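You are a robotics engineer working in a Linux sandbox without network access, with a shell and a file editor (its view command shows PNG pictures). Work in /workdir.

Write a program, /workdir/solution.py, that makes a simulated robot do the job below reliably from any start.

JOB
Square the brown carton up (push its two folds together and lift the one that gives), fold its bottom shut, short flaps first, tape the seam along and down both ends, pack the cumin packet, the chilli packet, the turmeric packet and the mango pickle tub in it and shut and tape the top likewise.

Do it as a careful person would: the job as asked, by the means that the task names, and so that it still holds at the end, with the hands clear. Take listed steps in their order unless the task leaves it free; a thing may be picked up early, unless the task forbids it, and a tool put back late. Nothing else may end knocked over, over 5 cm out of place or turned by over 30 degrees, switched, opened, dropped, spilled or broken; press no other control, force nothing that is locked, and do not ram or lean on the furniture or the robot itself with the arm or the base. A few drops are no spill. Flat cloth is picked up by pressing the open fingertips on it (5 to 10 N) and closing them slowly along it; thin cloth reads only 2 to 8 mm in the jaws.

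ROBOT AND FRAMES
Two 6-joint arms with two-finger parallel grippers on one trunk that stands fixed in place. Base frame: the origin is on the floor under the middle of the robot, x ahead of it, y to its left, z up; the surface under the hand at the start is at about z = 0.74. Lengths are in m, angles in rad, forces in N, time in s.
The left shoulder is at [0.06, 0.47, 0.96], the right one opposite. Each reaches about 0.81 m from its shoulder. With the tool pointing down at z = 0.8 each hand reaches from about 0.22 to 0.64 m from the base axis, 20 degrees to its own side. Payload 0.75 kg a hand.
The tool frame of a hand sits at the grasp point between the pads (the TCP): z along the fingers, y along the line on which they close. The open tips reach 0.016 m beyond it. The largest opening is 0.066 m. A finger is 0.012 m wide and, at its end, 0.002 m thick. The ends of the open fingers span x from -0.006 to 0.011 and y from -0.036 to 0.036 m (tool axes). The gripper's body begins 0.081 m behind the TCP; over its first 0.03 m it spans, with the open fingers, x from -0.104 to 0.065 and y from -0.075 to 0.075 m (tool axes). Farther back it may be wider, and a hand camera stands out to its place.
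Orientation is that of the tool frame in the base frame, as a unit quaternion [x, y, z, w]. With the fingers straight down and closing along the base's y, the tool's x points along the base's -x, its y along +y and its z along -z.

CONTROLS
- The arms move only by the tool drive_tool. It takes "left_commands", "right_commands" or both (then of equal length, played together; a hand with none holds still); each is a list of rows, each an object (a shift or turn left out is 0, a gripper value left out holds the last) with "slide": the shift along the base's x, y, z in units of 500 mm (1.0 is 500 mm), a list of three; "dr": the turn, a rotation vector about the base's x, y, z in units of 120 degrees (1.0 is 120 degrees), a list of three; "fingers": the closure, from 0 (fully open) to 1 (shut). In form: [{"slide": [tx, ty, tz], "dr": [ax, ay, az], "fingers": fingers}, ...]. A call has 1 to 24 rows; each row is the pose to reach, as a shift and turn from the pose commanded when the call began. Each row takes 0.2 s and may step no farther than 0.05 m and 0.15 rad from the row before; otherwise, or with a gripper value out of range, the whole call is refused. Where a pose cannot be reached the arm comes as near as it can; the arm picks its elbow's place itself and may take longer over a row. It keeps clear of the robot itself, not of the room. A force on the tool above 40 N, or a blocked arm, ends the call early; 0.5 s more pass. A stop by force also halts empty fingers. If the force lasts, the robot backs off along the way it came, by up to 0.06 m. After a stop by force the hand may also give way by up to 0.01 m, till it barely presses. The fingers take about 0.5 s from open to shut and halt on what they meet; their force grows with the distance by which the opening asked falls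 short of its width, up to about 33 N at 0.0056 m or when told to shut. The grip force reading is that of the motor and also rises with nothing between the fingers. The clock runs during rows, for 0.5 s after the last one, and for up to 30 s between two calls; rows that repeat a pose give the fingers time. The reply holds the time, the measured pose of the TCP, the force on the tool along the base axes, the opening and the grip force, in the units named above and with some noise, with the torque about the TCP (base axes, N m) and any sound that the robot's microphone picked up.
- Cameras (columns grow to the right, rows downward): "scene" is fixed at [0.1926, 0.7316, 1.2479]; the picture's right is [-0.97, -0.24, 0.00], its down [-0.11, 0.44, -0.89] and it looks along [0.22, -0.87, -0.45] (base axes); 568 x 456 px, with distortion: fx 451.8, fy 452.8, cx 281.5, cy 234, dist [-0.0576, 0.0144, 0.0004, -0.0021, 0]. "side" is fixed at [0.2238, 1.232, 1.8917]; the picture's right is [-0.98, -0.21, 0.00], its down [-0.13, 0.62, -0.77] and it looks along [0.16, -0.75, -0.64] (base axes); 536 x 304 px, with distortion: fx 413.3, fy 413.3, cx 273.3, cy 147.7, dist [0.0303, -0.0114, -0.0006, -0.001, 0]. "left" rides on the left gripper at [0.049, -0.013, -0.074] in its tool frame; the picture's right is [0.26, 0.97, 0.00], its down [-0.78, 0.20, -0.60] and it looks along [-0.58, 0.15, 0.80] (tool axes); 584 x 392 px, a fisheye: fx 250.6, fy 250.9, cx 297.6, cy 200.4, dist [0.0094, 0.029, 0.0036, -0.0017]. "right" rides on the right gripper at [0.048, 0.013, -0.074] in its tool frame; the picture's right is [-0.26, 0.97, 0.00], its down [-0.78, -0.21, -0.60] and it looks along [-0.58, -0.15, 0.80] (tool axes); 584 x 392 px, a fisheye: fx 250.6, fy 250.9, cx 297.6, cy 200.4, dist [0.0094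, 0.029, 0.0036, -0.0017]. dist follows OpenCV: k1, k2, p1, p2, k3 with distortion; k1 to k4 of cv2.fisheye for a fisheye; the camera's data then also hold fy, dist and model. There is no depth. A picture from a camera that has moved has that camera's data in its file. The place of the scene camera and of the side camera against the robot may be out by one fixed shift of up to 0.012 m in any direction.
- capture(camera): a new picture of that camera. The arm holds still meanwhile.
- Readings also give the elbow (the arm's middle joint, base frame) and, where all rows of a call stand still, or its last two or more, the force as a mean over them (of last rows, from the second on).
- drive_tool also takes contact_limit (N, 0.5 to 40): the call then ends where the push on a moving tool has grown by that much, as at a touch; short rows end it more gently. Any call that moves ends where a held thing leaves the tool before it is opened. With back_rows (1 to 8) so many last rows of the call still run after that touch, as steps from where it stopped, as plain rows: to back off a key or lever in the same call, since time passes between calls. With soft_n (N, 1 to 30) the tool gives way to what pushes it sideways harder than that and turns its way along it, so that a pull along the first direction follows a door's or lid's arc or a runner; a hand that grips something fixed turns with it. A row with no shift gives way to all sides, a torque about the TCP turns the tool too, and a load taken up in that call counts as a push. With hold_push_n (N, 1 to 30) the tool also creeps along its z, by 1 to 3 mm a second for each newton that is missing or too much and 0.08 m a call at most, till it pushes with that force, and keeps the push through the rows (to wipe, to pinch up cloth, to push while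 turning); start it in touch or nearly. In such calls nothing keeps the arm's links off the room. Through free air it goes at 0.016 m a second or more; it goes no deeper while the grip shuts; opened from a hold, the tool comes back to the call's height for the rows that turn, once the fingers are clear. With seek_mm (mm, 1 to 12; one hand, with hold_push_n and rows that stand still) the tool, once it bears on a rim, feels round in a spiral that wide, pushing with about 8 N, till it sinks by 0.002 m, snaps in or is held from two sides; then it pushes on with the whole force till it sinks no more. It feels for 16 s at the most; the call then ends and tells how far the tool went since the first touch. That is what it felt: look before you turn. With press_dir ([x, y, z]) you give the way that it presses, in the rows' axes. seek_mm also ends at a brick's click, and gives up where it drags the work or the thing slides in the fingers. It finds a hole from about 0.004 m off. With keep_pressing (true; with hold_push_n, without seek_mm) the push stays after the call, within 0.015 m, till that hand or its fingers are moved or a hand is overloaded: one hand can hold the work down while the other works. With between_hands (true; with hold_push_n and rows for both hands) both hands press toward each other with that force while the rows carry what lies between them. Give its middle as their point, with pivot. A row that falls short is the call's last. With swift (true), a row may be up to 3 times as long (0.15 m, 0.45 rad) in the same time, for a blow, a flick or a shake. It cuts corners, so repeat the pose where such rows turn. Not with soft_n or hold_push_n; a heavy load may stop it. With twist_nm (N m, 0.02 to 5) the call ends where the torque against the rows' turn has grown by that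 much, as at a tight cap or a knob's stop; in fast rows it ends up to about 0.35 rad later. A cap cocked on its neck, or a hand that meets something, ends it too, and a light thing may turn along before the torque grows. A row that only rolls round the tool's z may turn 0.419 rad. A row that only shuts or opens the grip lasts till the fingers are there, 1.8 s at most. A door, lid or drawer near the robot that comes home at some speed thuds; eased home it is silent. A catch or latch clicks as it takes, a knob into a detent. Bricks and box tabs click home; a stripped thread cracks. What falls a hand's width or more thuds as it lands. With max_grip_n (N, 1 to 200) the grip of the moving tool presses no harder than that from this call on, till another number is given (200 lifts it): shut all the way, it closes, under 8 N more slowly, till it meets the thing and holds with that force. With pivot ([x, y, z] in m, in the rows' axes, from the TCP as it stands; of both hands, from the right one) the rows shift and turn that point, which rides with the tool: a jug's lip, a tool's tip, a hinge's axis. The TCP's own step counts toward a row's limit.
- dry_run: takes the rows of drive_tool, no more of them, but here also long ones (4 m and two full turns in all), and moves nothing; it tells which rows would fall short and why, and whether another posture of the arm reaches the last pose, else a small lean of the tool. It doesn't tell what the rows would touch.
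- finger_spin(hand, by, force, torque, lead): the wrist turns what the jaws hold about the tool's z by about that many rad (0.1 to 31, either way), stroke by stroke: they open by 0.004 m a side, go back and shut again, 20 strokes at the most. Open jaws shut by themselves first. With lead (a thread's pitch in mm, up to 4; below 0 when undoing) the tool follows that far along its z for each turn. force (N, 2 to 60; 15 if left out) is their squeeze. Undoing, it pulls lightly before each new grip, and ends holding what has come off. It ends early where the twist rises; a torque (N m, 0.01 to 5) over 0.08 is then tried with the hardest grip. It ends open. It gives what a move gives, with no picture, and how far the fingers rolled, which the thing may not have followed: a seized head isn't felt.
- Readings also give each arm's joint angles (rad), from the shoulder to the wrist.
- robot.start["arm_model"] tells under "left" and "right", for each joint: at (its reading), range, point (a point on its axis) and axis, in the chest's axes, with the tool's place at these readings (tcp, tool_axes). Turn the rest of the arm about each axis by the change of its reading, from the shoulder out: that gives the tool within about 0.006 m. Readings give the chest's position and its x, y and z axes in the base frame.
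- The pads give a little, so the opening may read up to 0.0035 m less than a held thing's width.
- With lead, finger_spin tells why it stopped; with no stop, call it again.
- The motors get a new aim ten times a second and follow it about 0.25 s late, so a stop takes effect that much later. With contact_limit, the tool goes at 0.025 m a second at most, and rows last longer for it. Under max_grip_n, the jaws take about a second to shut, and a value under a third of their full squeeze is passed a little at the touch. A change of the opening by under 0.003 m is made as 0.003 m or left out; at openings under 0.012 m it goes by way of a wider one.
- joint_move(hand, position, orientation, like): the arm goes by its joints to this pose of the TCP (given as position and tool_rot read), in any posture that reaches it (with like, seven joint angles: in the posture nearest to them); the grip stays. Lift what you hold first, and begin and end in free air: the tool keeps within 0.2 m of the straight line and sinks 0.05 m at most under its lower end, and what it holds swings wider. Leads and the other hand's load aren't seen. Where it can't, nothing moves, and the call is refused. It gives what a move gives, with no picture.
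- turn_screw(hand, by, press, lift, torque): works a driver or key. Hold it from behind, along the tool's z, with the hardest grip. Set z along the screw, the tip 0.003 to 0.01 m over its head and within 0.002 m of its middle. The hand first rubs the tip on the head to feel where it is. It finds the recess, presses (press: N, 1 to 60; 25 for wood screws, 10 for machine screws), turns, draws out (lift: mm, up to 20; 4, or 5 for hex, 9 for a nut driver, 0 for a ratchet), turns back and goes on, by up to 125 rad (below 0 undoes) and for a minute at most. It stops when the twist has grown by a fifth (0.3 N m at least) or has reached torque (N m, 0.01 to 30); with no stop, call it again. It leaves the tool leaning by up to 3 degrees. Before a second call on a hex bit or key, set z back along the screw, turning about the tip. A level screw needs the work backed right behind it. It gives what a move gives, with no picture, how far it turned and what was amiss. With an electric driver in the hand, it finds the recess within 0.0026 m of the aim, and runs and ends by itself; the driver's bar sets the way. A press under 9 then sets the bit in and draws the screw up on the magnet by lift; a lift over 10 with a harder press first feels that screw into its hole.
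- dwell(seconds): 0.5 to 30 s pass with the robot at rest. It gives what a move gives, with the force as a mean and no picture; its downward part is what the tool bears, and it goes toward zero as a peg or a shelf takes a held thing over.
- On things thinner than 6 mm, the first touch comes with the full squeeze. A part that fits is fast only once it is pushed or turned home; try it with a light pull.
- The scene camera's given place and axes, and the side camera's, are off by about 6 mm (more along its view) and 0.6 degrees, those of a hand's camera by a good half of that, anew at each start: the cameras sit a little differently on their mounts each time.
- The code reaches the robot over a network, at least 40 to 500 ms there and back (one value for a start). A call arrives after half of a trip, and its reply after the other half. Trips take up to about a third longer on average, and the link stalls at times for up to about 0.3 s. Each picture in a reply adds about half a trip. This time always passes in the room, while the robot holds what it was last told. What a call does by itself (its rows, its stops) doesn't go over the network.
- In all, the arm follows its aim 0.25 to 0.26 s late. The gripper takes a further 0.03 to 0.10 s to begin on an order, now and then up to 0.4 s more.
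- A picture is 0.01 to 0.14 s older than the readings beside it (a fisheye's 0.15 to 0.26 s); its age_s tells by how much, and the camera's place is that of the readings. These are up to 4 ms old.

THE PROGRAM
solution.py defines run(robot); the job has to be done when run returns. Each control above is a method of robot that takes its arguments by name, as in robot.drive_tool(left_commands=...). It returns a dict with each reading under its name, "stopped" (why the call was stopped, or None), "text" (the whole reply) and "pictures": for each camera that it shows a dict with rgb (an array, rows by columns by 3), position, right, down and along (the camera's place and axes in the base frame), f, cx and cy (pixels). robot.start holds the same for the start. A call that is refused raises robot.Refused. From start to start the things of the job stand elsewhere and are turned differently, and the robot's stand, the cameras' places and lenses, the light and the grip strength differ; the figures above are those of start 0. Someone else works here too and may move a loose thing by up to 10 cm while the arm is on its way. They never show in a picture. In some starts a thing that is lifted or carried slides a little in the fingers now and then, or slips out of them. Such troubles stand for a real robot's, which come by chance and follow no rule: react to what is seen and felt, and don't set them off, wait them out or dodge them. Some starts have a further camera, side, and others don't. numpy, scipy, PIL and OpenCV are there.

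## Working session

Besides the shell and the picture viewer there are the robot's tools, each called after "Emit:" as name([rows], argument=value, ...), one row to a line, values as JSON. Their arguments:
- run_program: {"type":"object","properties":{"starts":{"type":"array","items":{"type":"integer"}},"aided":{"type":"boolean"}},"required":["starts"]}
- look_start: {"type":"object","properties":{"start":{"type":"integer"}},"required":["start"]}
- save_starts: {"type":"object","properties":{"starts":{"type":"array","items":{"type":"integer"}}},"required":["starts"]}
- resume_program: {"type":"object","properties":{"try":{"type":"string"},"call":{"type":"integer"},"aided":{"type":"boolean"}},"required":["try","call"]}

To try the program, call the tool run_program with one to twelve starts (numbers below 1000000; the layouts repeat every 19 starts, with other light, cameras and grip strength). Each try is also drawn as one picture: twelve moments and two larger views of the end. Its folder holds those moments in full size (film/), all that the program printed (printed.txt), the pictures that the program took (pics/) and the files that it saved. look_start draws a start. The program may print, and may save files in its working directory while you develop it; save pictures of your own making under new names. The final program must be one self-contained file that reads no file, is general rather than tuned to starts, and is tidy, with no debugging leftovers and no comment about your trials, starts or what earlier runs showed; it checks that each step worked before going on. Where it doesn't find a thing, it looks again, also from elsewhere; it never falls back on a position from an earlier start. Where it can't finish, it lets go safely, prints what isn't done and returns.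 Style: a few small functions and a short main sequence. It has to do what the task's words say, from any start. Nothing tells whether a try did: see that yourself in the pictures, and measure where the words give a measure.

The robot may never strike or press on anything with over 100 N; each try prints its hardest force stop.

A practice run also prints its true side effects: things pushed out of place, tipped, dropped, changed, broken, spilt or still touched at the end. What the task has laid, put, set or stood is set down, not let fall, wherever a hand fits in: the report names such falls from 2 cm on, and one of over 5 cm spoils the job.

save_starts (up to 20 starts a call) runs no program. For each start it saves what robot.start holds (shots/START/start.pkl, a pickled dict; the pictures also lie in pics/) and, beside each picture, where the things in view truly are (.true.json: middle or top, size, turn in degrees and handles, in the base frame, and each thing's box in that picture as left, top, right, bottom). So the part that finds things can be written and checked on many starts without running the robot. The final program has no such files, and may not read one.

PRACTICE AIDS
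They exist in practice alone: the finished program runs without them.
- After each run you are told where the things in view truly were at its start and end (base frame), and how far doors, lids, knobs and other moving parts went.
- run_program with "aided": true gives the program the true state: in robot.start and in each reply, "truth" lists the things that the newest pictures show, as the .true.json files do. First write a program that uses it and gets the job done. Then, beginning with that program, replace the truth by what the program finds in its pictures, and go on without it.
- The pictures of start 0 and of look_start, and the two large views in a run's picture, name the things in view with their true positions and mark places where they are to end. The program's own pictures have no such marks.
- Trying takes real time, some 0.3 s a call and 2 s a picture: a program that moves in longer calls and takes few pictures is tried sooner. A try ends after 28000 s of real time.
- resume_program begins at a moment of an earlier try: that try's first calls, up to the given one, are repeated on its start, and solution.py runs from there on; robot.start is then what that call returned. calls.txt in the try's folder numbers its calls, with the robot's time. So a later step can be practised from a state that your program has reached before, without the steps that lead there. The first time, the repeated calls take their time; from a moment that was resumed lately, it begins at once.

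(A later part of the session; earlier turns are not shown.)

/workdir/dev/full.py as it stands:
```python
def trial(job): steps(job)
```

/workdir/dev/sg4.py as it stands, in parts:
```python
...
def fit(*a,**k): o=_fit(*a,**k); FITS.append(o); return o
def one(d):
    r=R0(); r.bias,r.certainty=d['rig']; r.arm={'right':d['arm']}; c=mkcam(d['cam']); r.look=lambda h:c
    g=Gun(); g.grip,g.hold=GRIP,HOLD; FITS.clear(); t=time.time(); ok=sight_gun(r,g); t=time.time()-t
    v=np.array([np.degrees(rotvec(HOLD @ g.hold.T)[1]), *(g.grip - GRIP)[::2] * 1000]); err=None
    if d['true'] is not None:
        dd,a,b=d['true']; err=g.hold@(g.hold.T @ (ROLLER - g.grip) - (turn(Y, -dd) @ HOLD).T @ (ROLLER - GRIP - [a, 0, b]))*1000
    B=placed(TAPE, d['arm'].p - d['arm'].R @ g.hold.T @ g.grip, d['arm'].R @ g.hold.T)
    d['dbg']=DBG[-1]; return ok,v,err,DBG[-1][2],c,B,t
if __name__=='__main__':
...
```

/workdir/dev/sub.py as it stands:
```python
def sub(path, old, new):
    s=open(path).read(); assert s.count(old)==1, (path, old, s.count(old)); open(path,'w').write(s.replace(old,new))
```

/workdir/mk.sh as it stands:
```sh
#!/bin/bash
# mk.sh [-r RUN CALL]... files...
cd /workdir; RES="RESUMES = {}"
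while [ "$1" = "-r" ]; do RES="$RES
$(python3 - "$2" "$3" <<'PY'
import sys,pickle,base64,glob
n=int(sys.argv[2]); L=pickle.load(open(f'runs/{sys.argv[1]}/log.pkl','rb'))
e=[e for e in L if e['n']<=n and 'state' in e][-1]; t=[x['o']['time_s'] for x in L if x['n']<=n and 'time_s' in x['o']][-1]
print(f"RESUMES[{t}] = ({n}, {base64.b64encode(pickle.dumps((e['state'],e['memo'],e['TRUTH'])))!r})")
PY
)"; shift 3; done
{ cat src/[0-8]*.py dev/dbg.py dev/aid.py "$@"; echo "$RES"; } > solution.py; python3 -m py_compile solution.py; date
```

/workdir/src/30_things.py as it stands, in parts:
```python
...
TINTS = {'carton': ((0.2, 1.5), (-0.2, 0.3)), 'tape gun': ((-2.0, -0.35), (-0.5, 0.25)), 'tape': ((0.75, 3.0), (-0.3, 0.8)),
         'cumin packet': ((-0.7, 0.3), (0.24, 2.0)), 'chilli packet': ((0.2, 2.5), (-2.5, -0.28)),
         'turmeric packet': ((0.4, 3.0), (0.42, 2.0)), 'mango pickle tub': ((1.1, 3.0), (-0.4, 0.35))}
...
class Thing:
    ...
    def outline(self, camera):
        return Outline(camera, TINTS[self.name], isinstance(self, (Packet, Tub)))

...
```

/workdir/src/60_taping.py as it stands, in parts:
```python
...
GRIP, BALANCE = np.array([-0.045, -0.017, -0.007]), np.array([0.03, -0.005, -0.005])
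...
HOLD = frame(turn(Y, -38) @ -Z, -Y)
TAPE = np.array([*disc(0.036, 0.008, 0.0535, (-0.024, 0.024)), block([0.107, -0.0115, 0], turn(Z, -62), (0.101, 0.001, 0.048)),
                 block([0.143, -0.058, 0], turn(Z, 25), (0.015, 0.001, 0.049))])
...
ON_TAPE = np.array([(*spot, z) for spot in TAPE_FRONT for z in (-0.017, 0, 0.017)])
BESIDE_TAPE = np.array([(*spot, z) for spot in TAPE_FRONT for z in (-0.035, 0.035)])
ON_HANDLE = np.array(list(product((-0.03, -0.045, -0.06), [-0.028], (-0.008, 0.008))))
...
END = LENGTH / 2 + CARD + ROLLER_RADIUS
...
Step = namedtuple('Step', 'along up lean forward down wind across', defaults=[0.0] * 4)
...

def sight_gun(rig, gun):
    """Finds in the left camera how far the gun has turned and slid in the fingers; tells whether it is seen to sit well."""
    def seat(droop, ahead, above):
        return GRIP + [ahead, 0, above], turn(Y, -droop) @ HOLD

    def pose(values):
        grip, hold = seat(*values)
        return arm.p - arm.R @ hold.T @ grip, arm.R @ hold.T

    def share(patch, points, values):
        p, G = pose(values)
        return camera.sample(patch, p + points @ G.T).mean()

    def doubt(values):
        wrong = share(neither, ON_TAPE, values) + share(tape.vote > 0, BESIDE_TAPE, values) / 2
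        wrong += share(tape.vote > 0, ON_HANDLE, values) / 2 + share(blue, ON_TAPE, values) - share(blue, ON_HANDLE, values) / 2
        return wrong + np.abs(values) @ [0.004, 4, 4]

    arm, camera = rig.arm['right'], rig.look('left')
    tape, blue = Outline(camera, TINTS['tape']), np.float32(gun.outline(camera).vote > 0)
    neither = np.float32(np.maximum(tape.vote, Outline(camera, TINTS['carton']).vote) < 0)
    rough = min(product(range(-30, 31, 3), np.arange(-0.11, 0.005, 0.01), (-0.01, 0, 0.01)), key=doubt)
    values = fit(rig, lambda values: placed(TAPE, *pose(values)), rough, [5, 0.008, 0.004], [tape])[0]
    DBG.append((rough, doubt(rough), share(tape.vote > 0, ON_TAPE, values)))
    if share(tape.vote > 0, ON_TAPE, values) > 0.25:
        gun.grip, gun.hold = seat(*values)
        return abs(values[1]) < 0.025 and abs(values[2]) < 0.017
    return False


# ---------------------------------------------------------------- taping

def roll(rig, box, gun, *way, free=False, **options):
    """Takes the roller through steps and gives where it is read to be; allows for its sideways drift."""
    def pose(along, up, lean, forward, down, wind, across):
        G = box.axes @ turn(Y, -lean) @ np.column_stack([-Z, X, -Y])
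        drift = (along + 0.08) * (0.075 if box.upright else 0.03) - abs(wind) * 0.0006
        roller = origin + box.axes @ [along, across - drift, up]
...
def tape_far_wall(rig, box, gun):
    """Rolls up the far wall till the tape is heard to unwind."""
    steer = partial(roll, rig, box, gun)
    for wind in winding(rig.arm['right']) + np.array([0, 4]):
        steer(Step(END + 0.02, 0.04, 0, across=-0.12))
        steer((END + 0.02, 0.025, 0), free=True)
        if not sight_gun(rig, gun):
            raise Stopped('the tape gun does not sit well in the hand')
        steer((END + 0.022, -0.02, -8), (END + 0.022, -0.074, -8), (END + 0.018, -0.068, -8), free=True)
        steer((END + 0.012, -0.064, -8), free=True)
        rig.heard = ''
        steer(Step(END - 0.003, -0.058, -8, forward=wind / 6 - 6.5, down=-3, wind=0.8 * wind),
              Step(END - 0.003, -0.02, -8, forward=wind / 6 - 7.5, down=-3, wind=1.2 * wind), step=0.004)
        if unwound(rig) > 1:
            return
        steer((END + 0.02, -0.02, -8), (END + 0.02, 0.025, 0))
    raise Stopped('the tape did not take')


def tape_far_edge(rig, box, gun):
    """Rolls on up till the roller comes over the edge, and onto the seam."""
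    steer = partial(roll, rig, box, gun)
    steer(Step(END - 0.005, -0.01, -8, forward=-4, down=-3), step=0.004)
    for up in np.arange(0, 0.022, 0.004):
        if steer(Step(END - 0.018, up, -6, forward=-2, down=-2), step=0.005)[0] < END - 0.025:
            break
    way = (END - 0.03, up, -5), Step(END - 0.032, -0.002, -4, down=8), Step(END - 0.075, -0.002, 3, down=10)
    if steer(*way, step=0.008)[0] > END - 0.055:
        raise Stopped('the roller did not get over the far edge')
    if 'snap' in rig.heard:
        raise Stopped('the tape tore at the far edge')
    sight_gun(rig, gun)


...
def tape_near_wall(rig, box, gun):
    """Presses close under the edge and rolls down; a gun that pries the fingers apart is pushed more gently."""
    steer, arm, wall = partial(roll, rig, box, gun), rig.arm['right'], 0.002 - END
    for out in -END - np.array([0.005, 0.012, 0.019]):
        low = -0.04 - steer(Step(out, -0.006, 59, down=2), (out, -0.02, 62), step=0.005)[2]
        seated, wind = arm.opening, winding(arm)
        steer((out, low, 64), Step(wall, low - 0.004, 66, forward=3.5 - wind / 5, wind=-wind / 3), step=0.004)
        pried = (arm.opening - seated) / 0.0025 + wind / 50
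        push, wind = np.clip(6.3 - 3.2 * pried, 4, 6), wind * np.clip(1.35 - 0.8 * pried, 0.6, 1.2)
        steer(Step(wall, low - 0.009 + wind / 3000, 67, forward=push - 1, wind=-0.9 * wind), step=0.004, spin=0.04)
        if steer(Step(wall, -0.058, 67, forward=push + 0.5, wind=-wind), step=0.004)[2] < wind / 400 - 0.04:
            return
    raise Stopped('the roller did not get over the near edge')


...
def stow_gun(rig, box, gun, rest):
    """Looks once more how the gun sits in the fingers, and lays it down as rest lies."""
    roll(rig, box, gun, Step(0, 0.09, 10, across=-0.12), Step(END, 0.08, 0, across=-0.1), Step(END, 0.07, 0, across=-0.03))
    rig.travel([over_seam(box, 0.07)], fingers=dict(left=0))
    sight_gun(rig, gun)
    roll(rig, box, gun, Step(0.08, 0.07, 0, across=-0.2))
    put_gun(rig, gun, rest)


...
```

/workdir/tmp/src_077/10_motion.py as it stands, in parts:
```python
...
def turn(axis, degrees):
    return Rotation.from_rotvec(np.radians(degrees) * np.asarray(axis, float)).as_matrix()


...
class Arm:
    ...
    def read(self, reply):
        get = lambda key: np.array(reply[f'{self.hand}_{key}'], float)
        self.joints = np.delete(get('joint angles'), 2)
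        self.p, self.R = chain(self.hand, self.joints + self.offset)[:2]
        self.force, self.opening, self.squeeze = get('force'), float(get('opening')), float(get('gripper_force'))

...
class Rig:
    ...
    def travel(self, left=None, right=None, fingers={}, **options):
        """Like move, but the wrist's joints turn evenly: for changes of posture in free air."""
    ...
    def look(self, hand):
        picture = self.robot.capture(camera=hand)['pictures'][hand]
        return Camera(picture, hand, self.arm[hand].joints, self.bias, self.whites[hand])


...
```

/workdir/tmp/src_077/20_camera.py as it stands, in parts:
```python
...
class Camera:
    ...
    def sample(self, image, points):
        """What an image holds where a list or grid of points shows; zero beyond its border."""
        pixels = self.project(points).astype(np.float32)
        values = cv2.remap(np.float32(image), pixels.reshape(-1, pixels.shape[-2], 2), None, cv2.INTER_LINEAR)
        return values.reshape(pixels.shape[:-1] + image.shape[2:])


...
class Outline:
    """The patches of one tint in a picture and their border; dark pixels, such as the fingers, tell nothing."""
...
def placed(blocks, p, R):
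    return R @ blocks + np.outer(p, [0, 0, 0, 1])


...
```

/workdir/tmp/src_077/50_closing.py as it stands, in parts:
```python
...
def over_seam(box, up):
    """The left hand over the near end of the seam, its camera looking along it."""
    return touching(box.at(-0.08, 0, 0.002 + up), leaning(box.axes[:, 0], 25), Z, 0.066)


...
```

```bash
cd /workdir; python3 - <<'E'
exec(open('/workdir/dev/sub.py').read())
s=open('src/60_taping.py').read()
a=s.index('def sight_gun'); b=s.index('# ---------------------------------------------------------------- taping')
s=s[:a]+'''def seat(droop, ahead, above):
    """Where and how the hand holds a gun that has turned and slid in the fingers."""
    return GRIP + [ahead, 0, above], turn(Y, -droop) @ HOLD


def sits_well(gun):
    return np.all(np.abs(gun.grip - GRIP)[::2] < [0.025, 0.017])


def sight_gun(rig, gun):
    """Finds in the left camera how the gun sits in the fingers, first by its tints and then by the tape's outline."""
    def pose(values):
        grip, hold = seat(*values)
        return arm.p - arm.R @ hold.T @ grip, arm.R @ hold.T

    def mean(image, points, values):
        p, G = pose(values)
        return camera.sample(image, p + points @ G.T).mean()

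    def doubt(values):
        return sum(mean(image, points, values) for image, points in wrong) + np.abs(values) @ [0.004, 4, 4]

    arm, camera = rig.arm['right'], rig.look('left')
    tape, card, handle = (Outline(camera, TINTS[name]) for name in ('tape', 'carton', 'tape gun'))
    orange, blue, other = np.float32([tape.vote > 0, handle.vote > 0, np.maximum(tape.vote, card.vote) < 0])
    wrong = (other + blue, ON_TAPE), (orange / 2, BESIDE_TAPE), ((orange - blue) / 2, ON_HANDLE)
    rough = min(product(range(-30, 31, 3), np.arange(-0.11, 0.005, 0.01), (-0.01, 0, 0.01)), key=doubt)
    values = fit(rig, lambda values: placed(TAPE, *pose(values)), rough, [5, 0.008, 0.004], [tape])[0]
    seen = mean(orange, ON_TAPE, values) > 0.25
    if seen:
        gun.grip, gun.hold = seat(*values)
    return seen


'''+s[b:]
open('src/60_taping.py','w').write(s)
f='src/60_taping.py'
sub(f,"        if not sight_gun(rig, gun):\n","        if not (sight_gun(rig, gun) and sits_well(gun)):\n")
sub(f,'''"""Rolls on up till the roller comes over the edge, and onto the seam."""''','''"""Rolls on up till the roller comes over the edge, brings it back in line there, and sets it on the seam."""''')
sub(f,'''    way = (END - 0.03, up, -5), Step(''','''    steer((END - 0.026, up + 0.011, -5), step=0.005)
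    sight_gun(rig, gun)
    way = (END - 0.03, up + 0.009, -5), Step(''')
sub(f,"low = -0.04 - steer(Step(out, -0.006, 59, down=2), (out, -0.02, 62), step=0.005)[2]","low = -0.033 - steer(Step(out, -0.006, 59, down=2), (out, -0.017, 62), step=0.005)[2]")
sub(f,'''    """Looks once more how the gun sits in the fingers, and lays it down as rest lies."""
    roll(rig, box, gun, Step(0, 0.09, 10, across=-0.12), Step(END, 0.08, 0, across=-0.1), Step(END, 0.07, 0, across=-0.03))
    rig.travel([over_seam(box, 0.07)], fingers=dict(left=0))
    sight_gun(rig, gun)
    roll(rig, box, gun, Step(0.08, 0.07, 0, across=-0.2))
''','''    """Lays the gun down as rest lies; unless it is known to have slid, the left camera looks at it once more before."""
    if sits_well(gun):
        roll(rig, box, gun, Step(0, 0.09, 10, across=-0.12), Step(END, 0.08, 0, across=-0.1), Step(END, 0.07, 0, across=-0.03))
        rig.travel([over_seam(box, 0.07)], fingers=dict(left=0))
        sight_gun(rig, gun)
    roll(rig, box, gun, Step(END + 0.005, 0.06, 0, across=-0.2))
''')
E
sed -i 's/DBG\[-1\]\[2\]/1/; s/d\[.dbg.\]=DBG\[-1\]/d["dbg"]=(0,0)/' dev/sg4.py; python3 dev/sg4.py 077;  sed -n '/^def tape_seam/,/^def tape_shows/p' src/60_taping.py | head -5; cat src/40_squaring.py
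```

```text
077_266#188 True [-2  0 -5] 1.00 None 0.0 0.0
077_266#194 True [-1 -9 -3] 1.00 None 0.0 0.0
077_264#519 True [-6 -6  4] 1.00 None 0.0 0.0
077_264#524 True [  1 -14   0] 1.00 None 0.0 0.0
077_264#557 True [-1  1  0] 1.00 None 0.0 0.0
077_270#185 True [  13 -106  -10] 1.00 None 0.0 0.0
077_270#191 True [  13 -119   -1] 1.00 None 0.0 0.0
def tape_seam(rig, box, gun, rest):
    """Tapes the seam and notes whether the strip is in one piece; lays the gun down, also if the taping was stopped."""
    locate(rig, gun)
    park(rig, 'left')
    take_gun(rig, gun)
# ---------------------------------------------------------------- squaring the carton up and turning it

def feel_down(rig, *hands):
    """Lowers hands in small steps till each bears on something."""
    for _ in range(12):
        rig.move(**{hand: [(rig.arm[hand].aim[0] - Z * 0.003, None)] for hand in hands}, free=False)
        hands = [hand for hand in hands if rig.arm[hand].p[2] - rig.arm[hand].aim[0][2] < 0.0015 or rig.arm[hand].force[2] < 9]
        if not hands:
            return
    raise Stopped('nothing was felt under the fingers')


def slide_flat(rig, flat, goal):
    """Both hands press on the flat carton and slide it to the goal, with its folds pointing away."""
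    def spot(hand, share):
        middle = flat.middle + (goal - flat.middle) * share
        return middle + turn(Z, flat.yaw * (1 - share)) @ [0, 0.05 if hand == 'left' else -0.1, 0.009]

    def pose(hand, share, up, down=0.0, along=0.0):
        R, way = turn(Z, flat.yaw * (1 - share)) @ leaning(Y * SIDE[hand], 20), spot(hand, 1) - spot(hand, 0)
        return *touching(spot(hand, share) + Z * up, R, Z, 0.046), way / max(np.linalg.norm(way), 0.02) * along - Z * down

    rig.travel(*both(pose, (0, 0.08)), fingers=dict(left=0.3, right=0.3))
    rig.move(*both(pose, (0, 0.014)))
    rig.move(*both(pose, (0, 0, 9)), free=False, step=0.01)
    rig.move(*both(pose, (0.2, 0, 9, 8), (0.9, 0, 9, 8), (1, 0, 9)), free=False, step=0.012, spin=0.05)
    rig.move(*both(pose, (1, 0.05)), free=False)
    flat.moved(goal, 0)


def fold_at(corner):
    """Where the fold that gives stands from the hinge of its wall."""
    return turn(X, -corner) @ -Y * WIDTH


def wedge_under(rig, flat):
    """The left hand backs the left fold; the right slides along the table till it meets the right fold."""
    def pose(hand, up, gap=0.0):
        if hand == 'left':
            return touching(flat.at(0, LENGTH / 2 + 0.009, up), frame(-Y - Z, Y), Z)
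        return touching(flat.at(0, -LENGTH / 2 - WIDTH - 0.017 + gap, up), leaning(Y, 31), Z)

    right = rig.arm['right']
    rig.travel(*both(pose, (0.05,)), fingers=dict(left=1, right=1))
    rig.move(*both(pose, (0.011,)), step=0.015)
    feel_down(rig, *HANDS)
    table = right.p[2] - pose('right', 0)[0][2]
    rig.go('right', pose('right', table + 0.002), free=False)
    rig.go('right', pose('right', table + 0.001, 0.004), step=0.004)
    level = right.aim[0][2]
    for _ in range(8):
        rig.go('right', (right.aim[0] + [0, 0.008, (level - right.p[2]) * 0.6], None), free=False, step=0.004)
        if right.aim[0][1] - right.p[1] > 0.007:
            return
    raise Stopped('the fold was not felt')


def square_up(rig, flat):
    """Pushes the folds together, lifts the right one, and bends the corners well past square so that they stay."""
    def lift(corner, push, down=0.0):
        return hinge + fold_at(corner), None, unit(Y * LENGTH - fold_at(corner)) * push - Z * down

    def top(corner, up, push=0.0):
        point = flat.at(0, -0.02, 2 * CARD + up) + fold_at(corner)
        return *tip_at(point, frame(turn(X, -36) @ -Z, Y)), -Z * push

    left, right = rig.arm['left'], rig.arm['right']
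    wedge_under(rig, flat)
    hinge = right.p - fold_at(2)
    for corner, push in ((2, 15), (10, 20), (20, 18), (35, 15), (50, 14)):
        rig.move([(None, None, -Y * push * 0.7)], [lift(corner, push)], free=False, step=0.008)
    rig.move([(None, None, -Y * 4)], [lift(corner, 7) for corner in (60, 70, 80, 88)], free=False, step=0.014)
    rig.move([(None, None)], [lift(90, 5, 8)], free=False, step=0.014)
    rig.go('left', (left.aim[0] + [0, 0.02, 0.015], None), (left.aim[0] + [0, 0.05, 0.17], None), top(94, 0.03), top(94, 0.012))
    feel_down(rig, 'left')
    up = left.p[2] - top(90, 0)[0][2]
    rig.move([top(100, up, 8), top(104, up, 8)], [lift(96, 3.5, 1), lift(100, 3.5, 1)], free=False, step=0.012)
    rig.go('right', (right.p + [0, -0.02, 0.015], None), (right.p + [0, -0.1, 0.05], None), free=False)
    rig.go('left', *[top(corner, up, 8) for corner in (112, 120, 128, 136)], free=False, step=0.012)
    rig.robot.dwell(seconds=3)
    rig.go('left', top(125, up, 4), top(112, up, 3), top(100, up + 0.002), top(94, up + 0.008), top(94, up + 0.05),
           free=False, step=0.016)
    flat.opened(88)


def roll_carton(rig, start, yaw, half, rolls, lift, end, closure):
    """Clamps the carton between the hands' fingertips, lifts it, rolls it about their line and sets it down."""
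    def pose(hand, middle, roll, yaw=0.0, gap=0.0):
        inward, s = turn(Z, yaw) @ Y * SIDE[hand], SIDE[hand]
        R = turn(Z, yaw / 2) @ turn(Y, roll) @ frame(s * Y, s * Z)
        return *tip_at(middle - inward * (half + gap), R), inward * 10 * (gap == 0)

    first, last = rolls
    high = np.array([end[0], end[1], start[2] + lift])
    rig.travel(*both(pose, (start + Z * 0.15, first, yaw, 0.03)), fingers=dict(left=closure, right=closure))
    rig.move(*both(pose, (start, first, yaw, 0.016)))
    rig.move(*both(pose, (start, first, yaw)), free=False, step=0.008)
    rig.move(*both(pose, (start + Z * 0.05, first, yaw), (high, first + 15)), free=False, step=0.015)
    rig.move(*both(pose, (high, (first + last) / 2), (high, last - 10)), free=False)
    rig.move(*both(pose, (end + Z * 0.015, last)), free=False, step=0.015)
    rig.move(*both(pose, (end - Z * 0.003, last)), free=False, step=0.005)
    rig.move(*both(pose, (end, last, 0, 0.025)), free=False, step=0.01)
    rig.move(*both(pose, (end + Z * 0.15, last, 0, 0.04)), free=False)


def stand_up(rig, flat):
    """Stands the squared carton on its top flaps, its bottom up."""
    start = flat.at(0, -0.087 / np.tan(np.radians(flat.corner)), 0.094)
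    end = np.array([0.335, start[1], TABLE + FLAP + HEIGHT / 2 - 0.001])
    roll_carton(rig, start, flat.yaw, LENGTH / 2 + CARD, (-60, 30), 0.085, end, 0)


def turn_over(rig, box, goal):
    roll_carton(rig, box.middle + Z * 0.09, box.yaw, WIDTH / 2 + CARD, (0, 180), 0.1, goal + Z * 0.087, 0.7)
    box.moved(goal, 0)
```

```bash
cd /workdir && ls src dev | head -100 && wc -l src/*.py && ./mk.sh dev/full.py && timeout 500 python3 dev/fake.py 3 2>&1 | tail -15
```

```text
dev:
aid.py
base0.py
cal.py
cal2.py
cal3.py
cam.py
contr.py
dbg.py
e1.py
e10.py
e11.py
e12.py
e13.py
e14.py
e15.py
e16.py
e17.py
e18.py
e19.py
e2.py
e20.py
e21.py
e22.py
e23.py
e24.py
e25.py
e26.py
e27.py
e28.py
e29.py
e3.py
e4.py
e5.py
e6.py
e7.py
e8.py
e9.py
ends.py
f1.py
f2.py
f3.py
f4.py
fake.py
fit_sag.py
full.py
g1.py
geo.py
h.py
h2.py
inbox.py
ip.py
ip2.py
kin.py
kp.py
lat.py
lint.py
mont.py
n1.py
n2.py
off.py
p4.py
pl.py
pl2.py
plans.py
pv.py
reach.py
rig.py
s1.py
s2.py
s3.py
s4.py
s5.py
s6.py
seat.py
sg.py
sg2.py
sg3.py
sg4.py
sight.py
so.py
so2.py
so3.py
sub.py
sw.py
tints.py
tp.py
tp2.py
tp3.py
tp4.py
tp5.py
tp6.py
x1.py
x2.py
x3.py
x3b.py

src:
10_motion.py
20_camera.py
  387 src/10_motion.py
  165 src/20_camera.py
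  283 src/30_things.py
  117 src/40_squaring.py
  109 src/50_closing.py
  236 src/60_taping.py
  208 src/70_packing.py
  147 src/80_job.py
 1652 total
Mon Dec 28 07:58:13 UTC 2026
square_up #40 102s [l 7 f2+/table]
square_up #41 103s [l 7 f2+/table]
roll_carton #51 129s [ro 4 motor/handle]
roll_carton #52 130s [ro 4 motor/handle]
roll_carton #57 140s [ro -2 d405/roll]
===== 1 fold the bottom shut 146s
===== 2 tape the bottom 255s
===== 3 turn the carton over 376s
roll_carton #152 402s [l 10 body/table] [r 10 body/table] [ro 10 motor/handle]
===== 4 pack the goods 414s
===== 5 fold the top shut 695s
===== 6 tape the top 805s
===== 7 put the tape gun back 930s
===== END 939s
end 938.8000000000025 calls 374 pics 110
```

```bash
cd /workdir && cat src/[0-8]*.py > solution.py && cp solution.py tmp/final.py && python3 dev/lint.py 130; python3 -c "import ast;ast.parse(open('solution.py').read())"; cat src/60_taping.py src/80_job.py
```

```text
long fit 26
long square_up 26
unused arg found outlines
1653 lines; [(120, 39), (130, 0), (135, 0), (140, 0)]
# ---------------------------------------------------------------- the tape gun

# In the gun's own axes as it lies: x from the handle to the nose, z up.
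GRIP, BALANCE = np.array([-0.045, -0.017, -0.007]), np.array([0.03, -0.005, -0.005])
ROLLER, NOSE = np.array([0.141, -0.051, 0]), np.array([0.15, -0.051, -0.029])
HOLD = frame(turn(Y, -38) @ -Z, -Y)
TAPE = np.array([*disc(0.036, 0.008, 0.0535, (-0.024, 0.024)), block([0.107, -0.0115, 0], turn(Z, -62), (0.101, 0.001, 0.048)),
                 block([0.143, -0.058, 0], turn(Z, 25), (0.015, 0.001, 0.049))])
TAPE_FRONT = ((-0.005, -0.026), (0.015, -0.041), (0.036, -0.045), (0.06, -0.04), (0.08, -0.022), (0.1, 0), (0.115, -0.026),
              (0.13, -0.052), (0.143, -0.062))
ON_TAPE = np.array([(*spot, z) for spot in TAPE_FRONT for z in (-0.017, 0, 0.017)])
BESIDE_TAPE = np.array([(*spot, z) for spot in TAPE_FRONT for z in (-0.035, 0.035)])
ON_HANDLE = np.array(list(product((-0.03, -0.045, -0.06), [-0.028], (-0.008, 0.008))))
ROLLER_RADIUS, GUN_WEIGHT = 0.0115, 4.2
END = LENGTH / 2 + CARD + ROLLER_RADIUS

# The roller's place from the middle of the seam, the gun's lean, the roller's push, and the hand's roll against that push.
Step = namedtuple('Step', 'along up lean forward down wind across', defaults=[0.0] * 4)


def tipped(gun, angle, back=0.0, yaw=0.0, up=0.0):
    """The hand on the handle of the gun, which is raised by an angle on its nose; the nose lies so far back from its place."""
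    G = turn(Z, yaw) @ gun.axes @ turn(Y, angle)
    return gun.at(NOSE[0] - back, NOSE[1] + yaw * 0.0005, up) + G @ (gun.grip - NOSE), G @ gun.hold


def take_gun(rig, gun):
    """Raises the gun on its nose before it is lifted, so that it hangs from the fingers and doesn't turn in them."""
    gun.grip, gun.hold, middle = GRIP, HOLD, gun.middle
    rig.travel(None, [tipped(gun, 0, up=0.22)], fingers=dict(right=0))
    rig.go('right', tipped(gun, 0, up=0.08))
    if not recognise(rig, gun, [rig.look('right')], 1.1, wobble=WOBBLE / 100) or np.linalg.norm(gun.middle - middle) > 0.03:
        raise Stopped('the tape gun is not where it was')
    rig.go('right', tipped(gun, 0, up=0.04))
    rig.go('right', tipped(gun, 0), step=0.015)
    rig.go('right', fingers=1, free=False, max_grip_n=200)
    if not 0.012 < rig.arm['right'].opening < 0.03:
        raise Stopped('the tape gun was missed')
    rising = (10, 0.003), (25, 0.018), (40, 0.047), (55, 0.087, -6)
    rig.go('right', *[(*tipped(gun, *step), Z * 3) for step in rising], free=False)
    rig.arm['right'].carry(GUN_WEIGHT, HOLD.T @ (BALANCE - GRIP), HOLD.T @ (ROLLER - GRIP))
    rig.go('right', tipped(gun, 66, 0.115, -30), tipped(gun, 76, 0.145, -55, 0.006), tipped(gun, 80, 0.16, -68, 0.11))


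def put_gun(rig, gun, rest):
    """Lays the gun as rest lies: stands it on its nose and draws the handle back and down, as a steep gun jams if pushed."""
    gun.moved(rest.middle, rest.yaw)
    rig.go('right', tipped(gun, 80, 0.15, -68, 0.11), tipped(gun, 76, 0.12, -55, 0.018))
    rig.go('right', tipped(gun, 72, 0.113, -48, 0.002), free=False, step=0.008)
    rig.arm['right'].carry(GUN_WEIGHT / 2)
    sinking = (60, 0.116, -25), (42, 0.116, -4), (28, 0.06), (15, 0.015), (5, 0.002), (0,)
    rig.go('right', *[tipped(gun, *step) for step in sinking], free=False, step=0.015)
    rig.arm['right'].carry()
    rig.go('right', fingers=0, free=False)
    rig.go('right', tipped(gun, 0, up=0.04), tipped(gun, 0, up=0.22), free=False)


def seat(droop, ahead, above):
    """Where and how the hand holds a gun that has turned and slid in the fingers."""
    return GRIP + [ahead, 0, above], turn(Y, -droop) @ HOLD


def sits_well(gun):
    return np.all(np.abs(gun.grip - GRIP)[::2] < [0.025, 0.017])


def sight_gun(rig, gun):
    """Finds in the left camera how the gun sits in the fingers, first by its tints and then by the tape's outline."""
    def pose(values):
        grip, hold = seat(*values)
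        return arm.p - arm.R @ hold.T @ grip, arm.R @ hold.T

    def mean(image, points, values):
        p, G = pose(values)
        return camera.sample(image, p + points @ G.T).mean()

    def doubt(values):
        return sum(mean(image, points, values) for image, points in wrong) + np.abs(values) @ [0.004, 4, 4]

    arm, camera = rig.arm['right'], rig.look('left')
    tape, card, handle = (Outline(camera, TINTS[name]) for name in ('tape', 'carton', 'tape gun'))
    orange, blue, other = np.float32([tape.vote > 0, handle.vote > 0, np.maximum(tape.vote, card.vote) < 0])
    wrong = (other + blue, ON_TAPE), (orange / 2, BESIDE_TAPE), ((orange - blue) / 2, ON_HANDLE)
    rough = min(product(range(-30, 31, 3), np.arange(-0.11, 0.005, 0.01), (-0.01, 0, 0.01)), key=doubt)
    values = fit(rig, lambda values: placed(TAPE, *pose(values)), rough, [5, 0.008, 0.004], [tape])[0]
    seen = mean(orange, ON_TAPE, values) > 0.25
    if seen:
        gun.grip, gun.hold = seat(*values)
    return seen


# ---------------------------------------------------------------- taping

def roll(rig, box, gun, *way, free=False, **options):
    """Takes the roller through steps and gives where it is read to be; allows for its sideways drift."""
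    def pose(along, up, lean, forward, down, wind, across):
        G = box.axes @ turn(Y, -lean) @ np.column_stack([-Z, X, -Y])
        drift = (along + 0.08) * (0.075 if box.upright else 0.03) - abs(wind) * 0.0006
        roller = origin + box.axes @ [along, across - drift, up]
        return roller + G @ (gun.grip - ROLLER), G @ gun.hold @ turn(Z, wind), box.axes @ [forward, 0, -down]

    arm, origin = rig.arm['right'], box.at(z=0.003 + ROLLER_RADIUS)
    rig.go('right', *[pose(*Step(*step)) for step in way], free=free, **options)
    return (arm.p + arm.R @ gun.hold.T @ (ROLLER - gun.grip) - origin) @ box.axes


def unwound(rig):
    """How often the tape was heard to unwind since it last snapped."""
    return rig.heard.split('snap')[-1].count('rip')


def winding(arm):
    """How far the hand is rolled at a wall: a weak grip bears the roller's push only once the handle has pried it open."""
    return np.clip(1.45 * (29.5 - arm.squeeze), 0, 14)


def tape_far_wall(rig, box, gun):
    """Rolls up the far wall till the tape is heard to unwind."""
    steer = partial(roll, rig, box, gun)
    for wind in winding(rig.arm['right']) + np.array([0, 4]):
        steer(Step(END + 0.02, 0.04, 0, across=-0.12))
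        steer((END + 0.02, 0.025, 0), free=True)
        if not (sight_gun(rig, gun) and sits_well(gun)):
            raise Stopped('the tape gun does not sit well in the hand')
        steer((END + 0.022, -0.02, -8), (END + 0.022, -0.074, -8), (END + 0.018, -0.068, -8), free=True)
        steer((END + 0.012, -0.064, -8), free=True)
        rig.heard = ''
        steer(Step(END - 0.003, -0.058, -8, forward=wind / 6 - 6.5, down=-3, wind=0.8 * wind),
              Step(END - 0.003, -0.02, -8, forward=wind / 6 - 7.5, down=-3, wind=1.2 * wind), step=0.004)
        if unwound(rig) > 1:
            return
        steer((END + 0.02, -0.02, -8), (END + 0.02, 0.025, 0))
    raise Stopped('the tape did not take')


def tape_far_edge(rig, box, gun):
    """Rolls on up till the roller comes over the edge, brings it back in line there, and sets it on the seam."""
    steer = partial(roll, rig, box, gun)
    steer(Step(END - 0.005, -0.01, -8, forward=-4, down=-3), step=0.004)
    for up in np.arange(0, 0.022, 0.004):
        if steer(Step(END - 0.018, up, -6, forward=-2, down=-2), step=0.005)[0] < END - 0.025:
            break
    steer((END - 0.026, up + 0.011, -5), step=0.005)
    sight_gun(rig, gun)
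    way = (END - 0.03, up + 0.009, -5), Step(END - 0.032, -0.002, -4, down=8), Step(END - 0.075, -0.002, 3, down=10)
    if steer(*way, step=0.008)[0] > END - 0.055:
        raise Stopped('the roller did not get over the far edge')
    if 'snap' in rig.heard:
        raise Stopped('the tape tore at the far edge')
    sight_gun(rig, gun)


def tape_along(rig, box, gun):
    """Rolls along the seam to the near edge, leaning the gun ever more."""
    roll(rig, box, gun, Step(0.11 - END, -0.002, 10, down=10), Step(0.06 - END, -0.002, 25, down=8),
         Step(0.025 - END, 0, 52, down=6), Step(0.006 - END, 0, 57, down=5), step=0.008, spin=0.06)


def tape_near_wall(rig, box, gun):
    """Presses close under the edge and rolls down; a gun that pries the fingers apart is pushed more gently."""
    steer, arm, wall = partial(roll, rig, box, gun), rig.arm['right'], 0.002 - END
    for out in -END - np.array([0.005, 0.012, 0.019]):
        low = -0.033 - steer(Step(out, -0.006, 59, down=2), (out, -0.017, 62), step=0.005)[2]
        seated, wind = arm.opening, winding(arm)
        steer((out, low, 64), Step(wall, low - 0.004, 66, forward=3.5 - wind / 5, wind=-wind / 3), step=0.004)
        pried = (arm.opening - seated) / 0.0025 + wind / 50
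        push, wind = np.clip(6.3 - 3.2 * pried, 4, 6), wind * np.clip(1.35 - 0.8 * pried, 0.6, 1.2)
        steer(Step(wall, low - 0.009 + wind / 3000, 67, forward=push - 1, wind=-0.9 * wind), step=0.004, spin=0.04)
        if steer(Step(wall, -0.058, 67, forward=push + 0.5, wind=-wind), step=0.004)[2] < wind / 400 - 0.04:
            return
    raise Stopped('the roller did not get over the near edge')


def cut_tape(rig, box, gun):
    """Tips the blade onto the tape and lifts the gun off."""
    roll(rig, box, gun, Step(0.002 - END, -0.056, 42, forward=4), (-0.028 - END, -0.052, 40), step=0.008, spin=0.05)
    roll(rig, box, gun, (-0.038 - END, 0.05, 32), step=0.02)


def stow_gun(rig, box, gun, rest):
    """Lays the gun down as rest lies; unless it is known to have slid, the left camera looks at it once more before."""
    if sits_well(gun):
        roll(rig, box, gun, Step(0, 0.09, 10, across=-0.12), Step(END, 0.08, 0, across=-0.1), Step(END, 0.07, 0, across=-0.03))
        rig.travel([over_seam(box, 0.07)], fingers=dict(left=0))
        sight_gun(rig, gun)
    roll(rig, box, gun, Step(END + 0.005, 0.06, 0, across=-0.2))
    put_gun(rig, gun, rest)


def tape_seam(rig, box, gun, rest):
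    """Tapes the seam and notes whether the strip is in one piece; lays the gun down, also if the taping was stopped."""
    locate(rig, gun)
    park(rig, 'left')
    take_gun(rig, gun)
    try:
        hold_seam(rig, box)
        tape_far_wall(rig, box, gun)
        tape_far_edge(rig, box, gun)
        hold_edge(rig, box)
        tape_along(rig, box, gun)
        tape_near_wall(rig, box, gun)
        box.taped = 'snap' not in rig.heard and unwound(rig) > 7
        cut_tape(rig, box, gun)
    except Failed:
        draw_back(rig, 'right', TABLE + box.rim + 0.25)
        raise
    finally:
        rig.go('left', (rig.arm['left'].p + box.axes @ [0, 0.02, 0.05], None), free=False)
        if rig.arm['right'].opening > 0.012:
            stow_gun(rig, box, gun, rest)


def tape_shows(camera, image, box, along, up):
    """How much more an image holds on the carton's middle than on the bare card on both sides of it."""
    spots = [[box.at(along, y + d, up) for d in np.linspace(-0.008, 0.008, 9)] for y in (-0.052, 0, 0.052)]
    return np.median(camera.sample(image, spots), 1) @ [-0.5, 1, -0.5]


def seam_is_taped(rig, box):
    rig.travel([viewpoint('left', box.at(), 35 - box.yaw, 50)], fingers=dict(left=0))
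    camera = rig.look('left')
    return sum(tape_shows(camera, camera.tint[..., 0], box, along, 0.004) > 0.3 for along in np.linspace(-0.09, 0.09, 7)) > 4


def ends_are_taped(rig, box):
    """On the walls the tape looks warmer than the card or, where it mirrors the table, brighter."""
    def shows(camera, along):
        image = camera.tint[..., 0] + np.log(camera.light + 4)
        return max(tape_shows(camera, image, box, along, up) for up in (-0.028, -0.036)) > 0.13

    wall = LENGTH / 2 + CARD
    rig.travel([viewpoint('left', box.at(-wall, 0, -0.02), 30 - box.yaw, 40, 0.2, aside=42)],
               [viewpoint('right', box.at(wall, 0, -0.02), 135 + box.yaw, 45, 0.18, aside=42)], fingers=dict(left=0, right=0))
    return shows(rig.look('left'), -wall) and shows(rig.look('right'), wall)


# ---------------------------------------------------------------- the job

PACKING_PLACE = np.array([0.305, 0, TABLE])


def ensure(rig, what, step, done, thing=None):
    """Repeats a step till it is seen to be done, with a fresh look at a thing after each try, at last from elsewhere."""
    for view in (0, 0, 1, 0):
        try:
            step()
        except Stopped as why:
            print(f'{what}: {why}')
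            withdraw(rig)
        if thing:
            locate(rig, thing, first=view)
        if done():
            return
    raise Failed(f'could not {what}')


class Job:
    """The steps of the job. Places on the table are reckoned from where the tape gun lay."""

    def __init__(self, rig):
        self.rig, self.flat, self.gun = rig, LyingCarton(), Gun()
        self.box = self.home = None

    def place(self, x, left_of_gun, y=0.0):
        """A place on the table at x and y, or farther left to keep its distance from the gun."""
        return np.array([x, max(self.home.middle[1] + left_of_gun, y), TABLE])

    def square(self):
        rig, flat = self.rig, self.flat
        calibrate(rig, flat)
        locate(rig, self.gun)
        self.home = copy(self.gun)
        goal = self.place(0.335, 0.332)

        def lies_ready():
            return np.linalg.norm(flat.middle - goal) < 0.015 and abs(flat.yaw) < 3.5

        def open_up():
            if not lies_ready():
                ensure(rig, 'slide the flat carton', lambda: slide_flat(rig, flat, goal), lies_ready, flat)
            square_up(rig, flat)

        ensure(rig, 'square the carton up', open_up, lambda: abs(flat.corner - 90) < 12, flat)
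        self.box = Carton(goal, 90, upright=False)

        def stands():
            if not search(rig, self.box):
                return True
            locate(rig, flat)

        ensure(rig, 'stand the carton up', lambda: stand_up(rig, flat), stands)

    def bring(self, goal, yaw, near=0.02, straight=7):
        """Slides the standing carton by a long flap till it is near a place and a heading."""
        box = self.box

        def there():
            return np.linalg.norm(box.middle - goal) < near and abs(box.yaw - yaw) < straight

        if not there():
            ensure(self.rig, 'move the carton', lambda: swing(self.rig, box, goal, (yaw - box.yaw + 135) % 180 - 135), there, box)

    def shut(self, pincher, start, end, yaw):
        rig, box = self.rig, self.box
        self.bring(start, 90, 0.04, 12)
        ensure(rig, 'fold the short flaps', lambda: fold_short_flaps(rig, box), lambda: min(box.flaps[1::2]) > 55, box)
        ensure(rig, 'fold the first long flap', lambda: fold_far_flap(rig, box, pincher), lambda: box.flaps[0] > 25, box)
        self.bring(end, yaw, 0.018, 5)
        ensure(rig, 'fold the long flaps', lambda: fold_long_flaps(rig, box), lambda: min(box.flaps) > 35, box)

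    def tape(self, rest):
        rig, box = self.rig, self.box
        ensure(rig, 'tape the seam', lambda: tape_seam(rig, box, self.gun, rest),
               lambda: box.taped and seam_is_taped(rig, box) and ends_are_taped(rig, box), box)

    def shut_bottom(self):
        self.shut('right', self.place(0.325, 0.335), self.place(0.32, 0.21, -0.005), -20)

    def tape_bottom(self):
        aside = copy(self.home)
        aside.middle = aside.middle - Y * 0.03
        self.tape(aside)

    def turn_over(self):
        """The carton has the same outline either way up, but only its bottom is taped."""
        rig, box, goal = self.rig, self.box, self.place(0.335, 0.3)
        ensure(rig, 'turn the carton over', lambda: turn_over(rig, box, goal), lambda: not seam_is_taped(rig, box), box)
        self.box = Carton(box.middle, box.yaw, upright=True)

    def pack_first(self, goods, *spot):
        """Packs the first of the goods that lie on the table."""
        rig, box, thing, leftmost = self.rig, self.box, goods[0], self.home.middle[1] + 0.425
        self.bring(PACKING_PLACE, 90, 0.025, 8)
        ensure(rig, f'pack the {thing.name}', lambda: pack(rig, box, thing, goods[1:], self.gun, spot, leftmost),
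               lambda: np.isfinite(along_inside(rig, box, thing)), box)

    def pack(self):
        """The packets go side by side along the far wall, the outer ones first, and the tub to the near wall."""
        goods = [Packet('cumin packet'), Packet('chilli packet'), Packet('turmeric packet'), Tub('mango pickle tub')]
        self.pack_first(goods, 0.02, 0.044, True)
        self.pack_first(goods[1:], -0.02, 0.044, True)
        gap = np.mean([along_inside(self.rig, self.box, thing) for thing in goods[:2]])
        self.pack_first(goods[2:], np.clip(np.nan_to_num(gap), -0.018, 0.018), 0.045)
        self.pack_first(goods[3:], 0, -0.058)

    def shut_top(self):
        self.shut('left', PACKING_PLACE, self.place(0.385, 0.21), -25)

    def tape_top(self):
        self.tape(self.home)

    def tidy(self):
        rig, gun, home = self.rig, self.gun, self.home

        def lies_home():
            return np.linalg.norm(gun.middle - home.middle) < 0.035 and np.trace(gun.axes.T @ home.axes) > 2.85

        def put_back():
            park(rig, 'left')
            take_gun(rig, gun)
            put_gun(rig, gun, home)

        locate(rig, gun)
        if not lies_home():
            ensure(rig, 'put the tape gun back', put_back, lies_home, gun)


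STEPS = {'square the carton up': Job.square, 'fold the bottom shut': Job.shut_bottom, 'tape the bottom': Job.tape_bottom,
         'turn the carton over': Job.turn_over, 'pack the goods': Job.pack, 'fold the top shut': Job.shut_top,
         'tape the top': Job.tape_top, 'put the tape gun back': Job.tidy}


def run(robot):
    rig = Rig(robot)
    job, todo = Job(rig), list(STEPS)
    try:
        while todo:
            STEPS[todo[0]](job)
            todo.pop(0)
        park(rig, *HANDS)
    except (Failed, robot.Refused) as why:
        print(f'Stopped: {why}. Not done: {", ".join(todo)}.')
        withdraw(rig)
```

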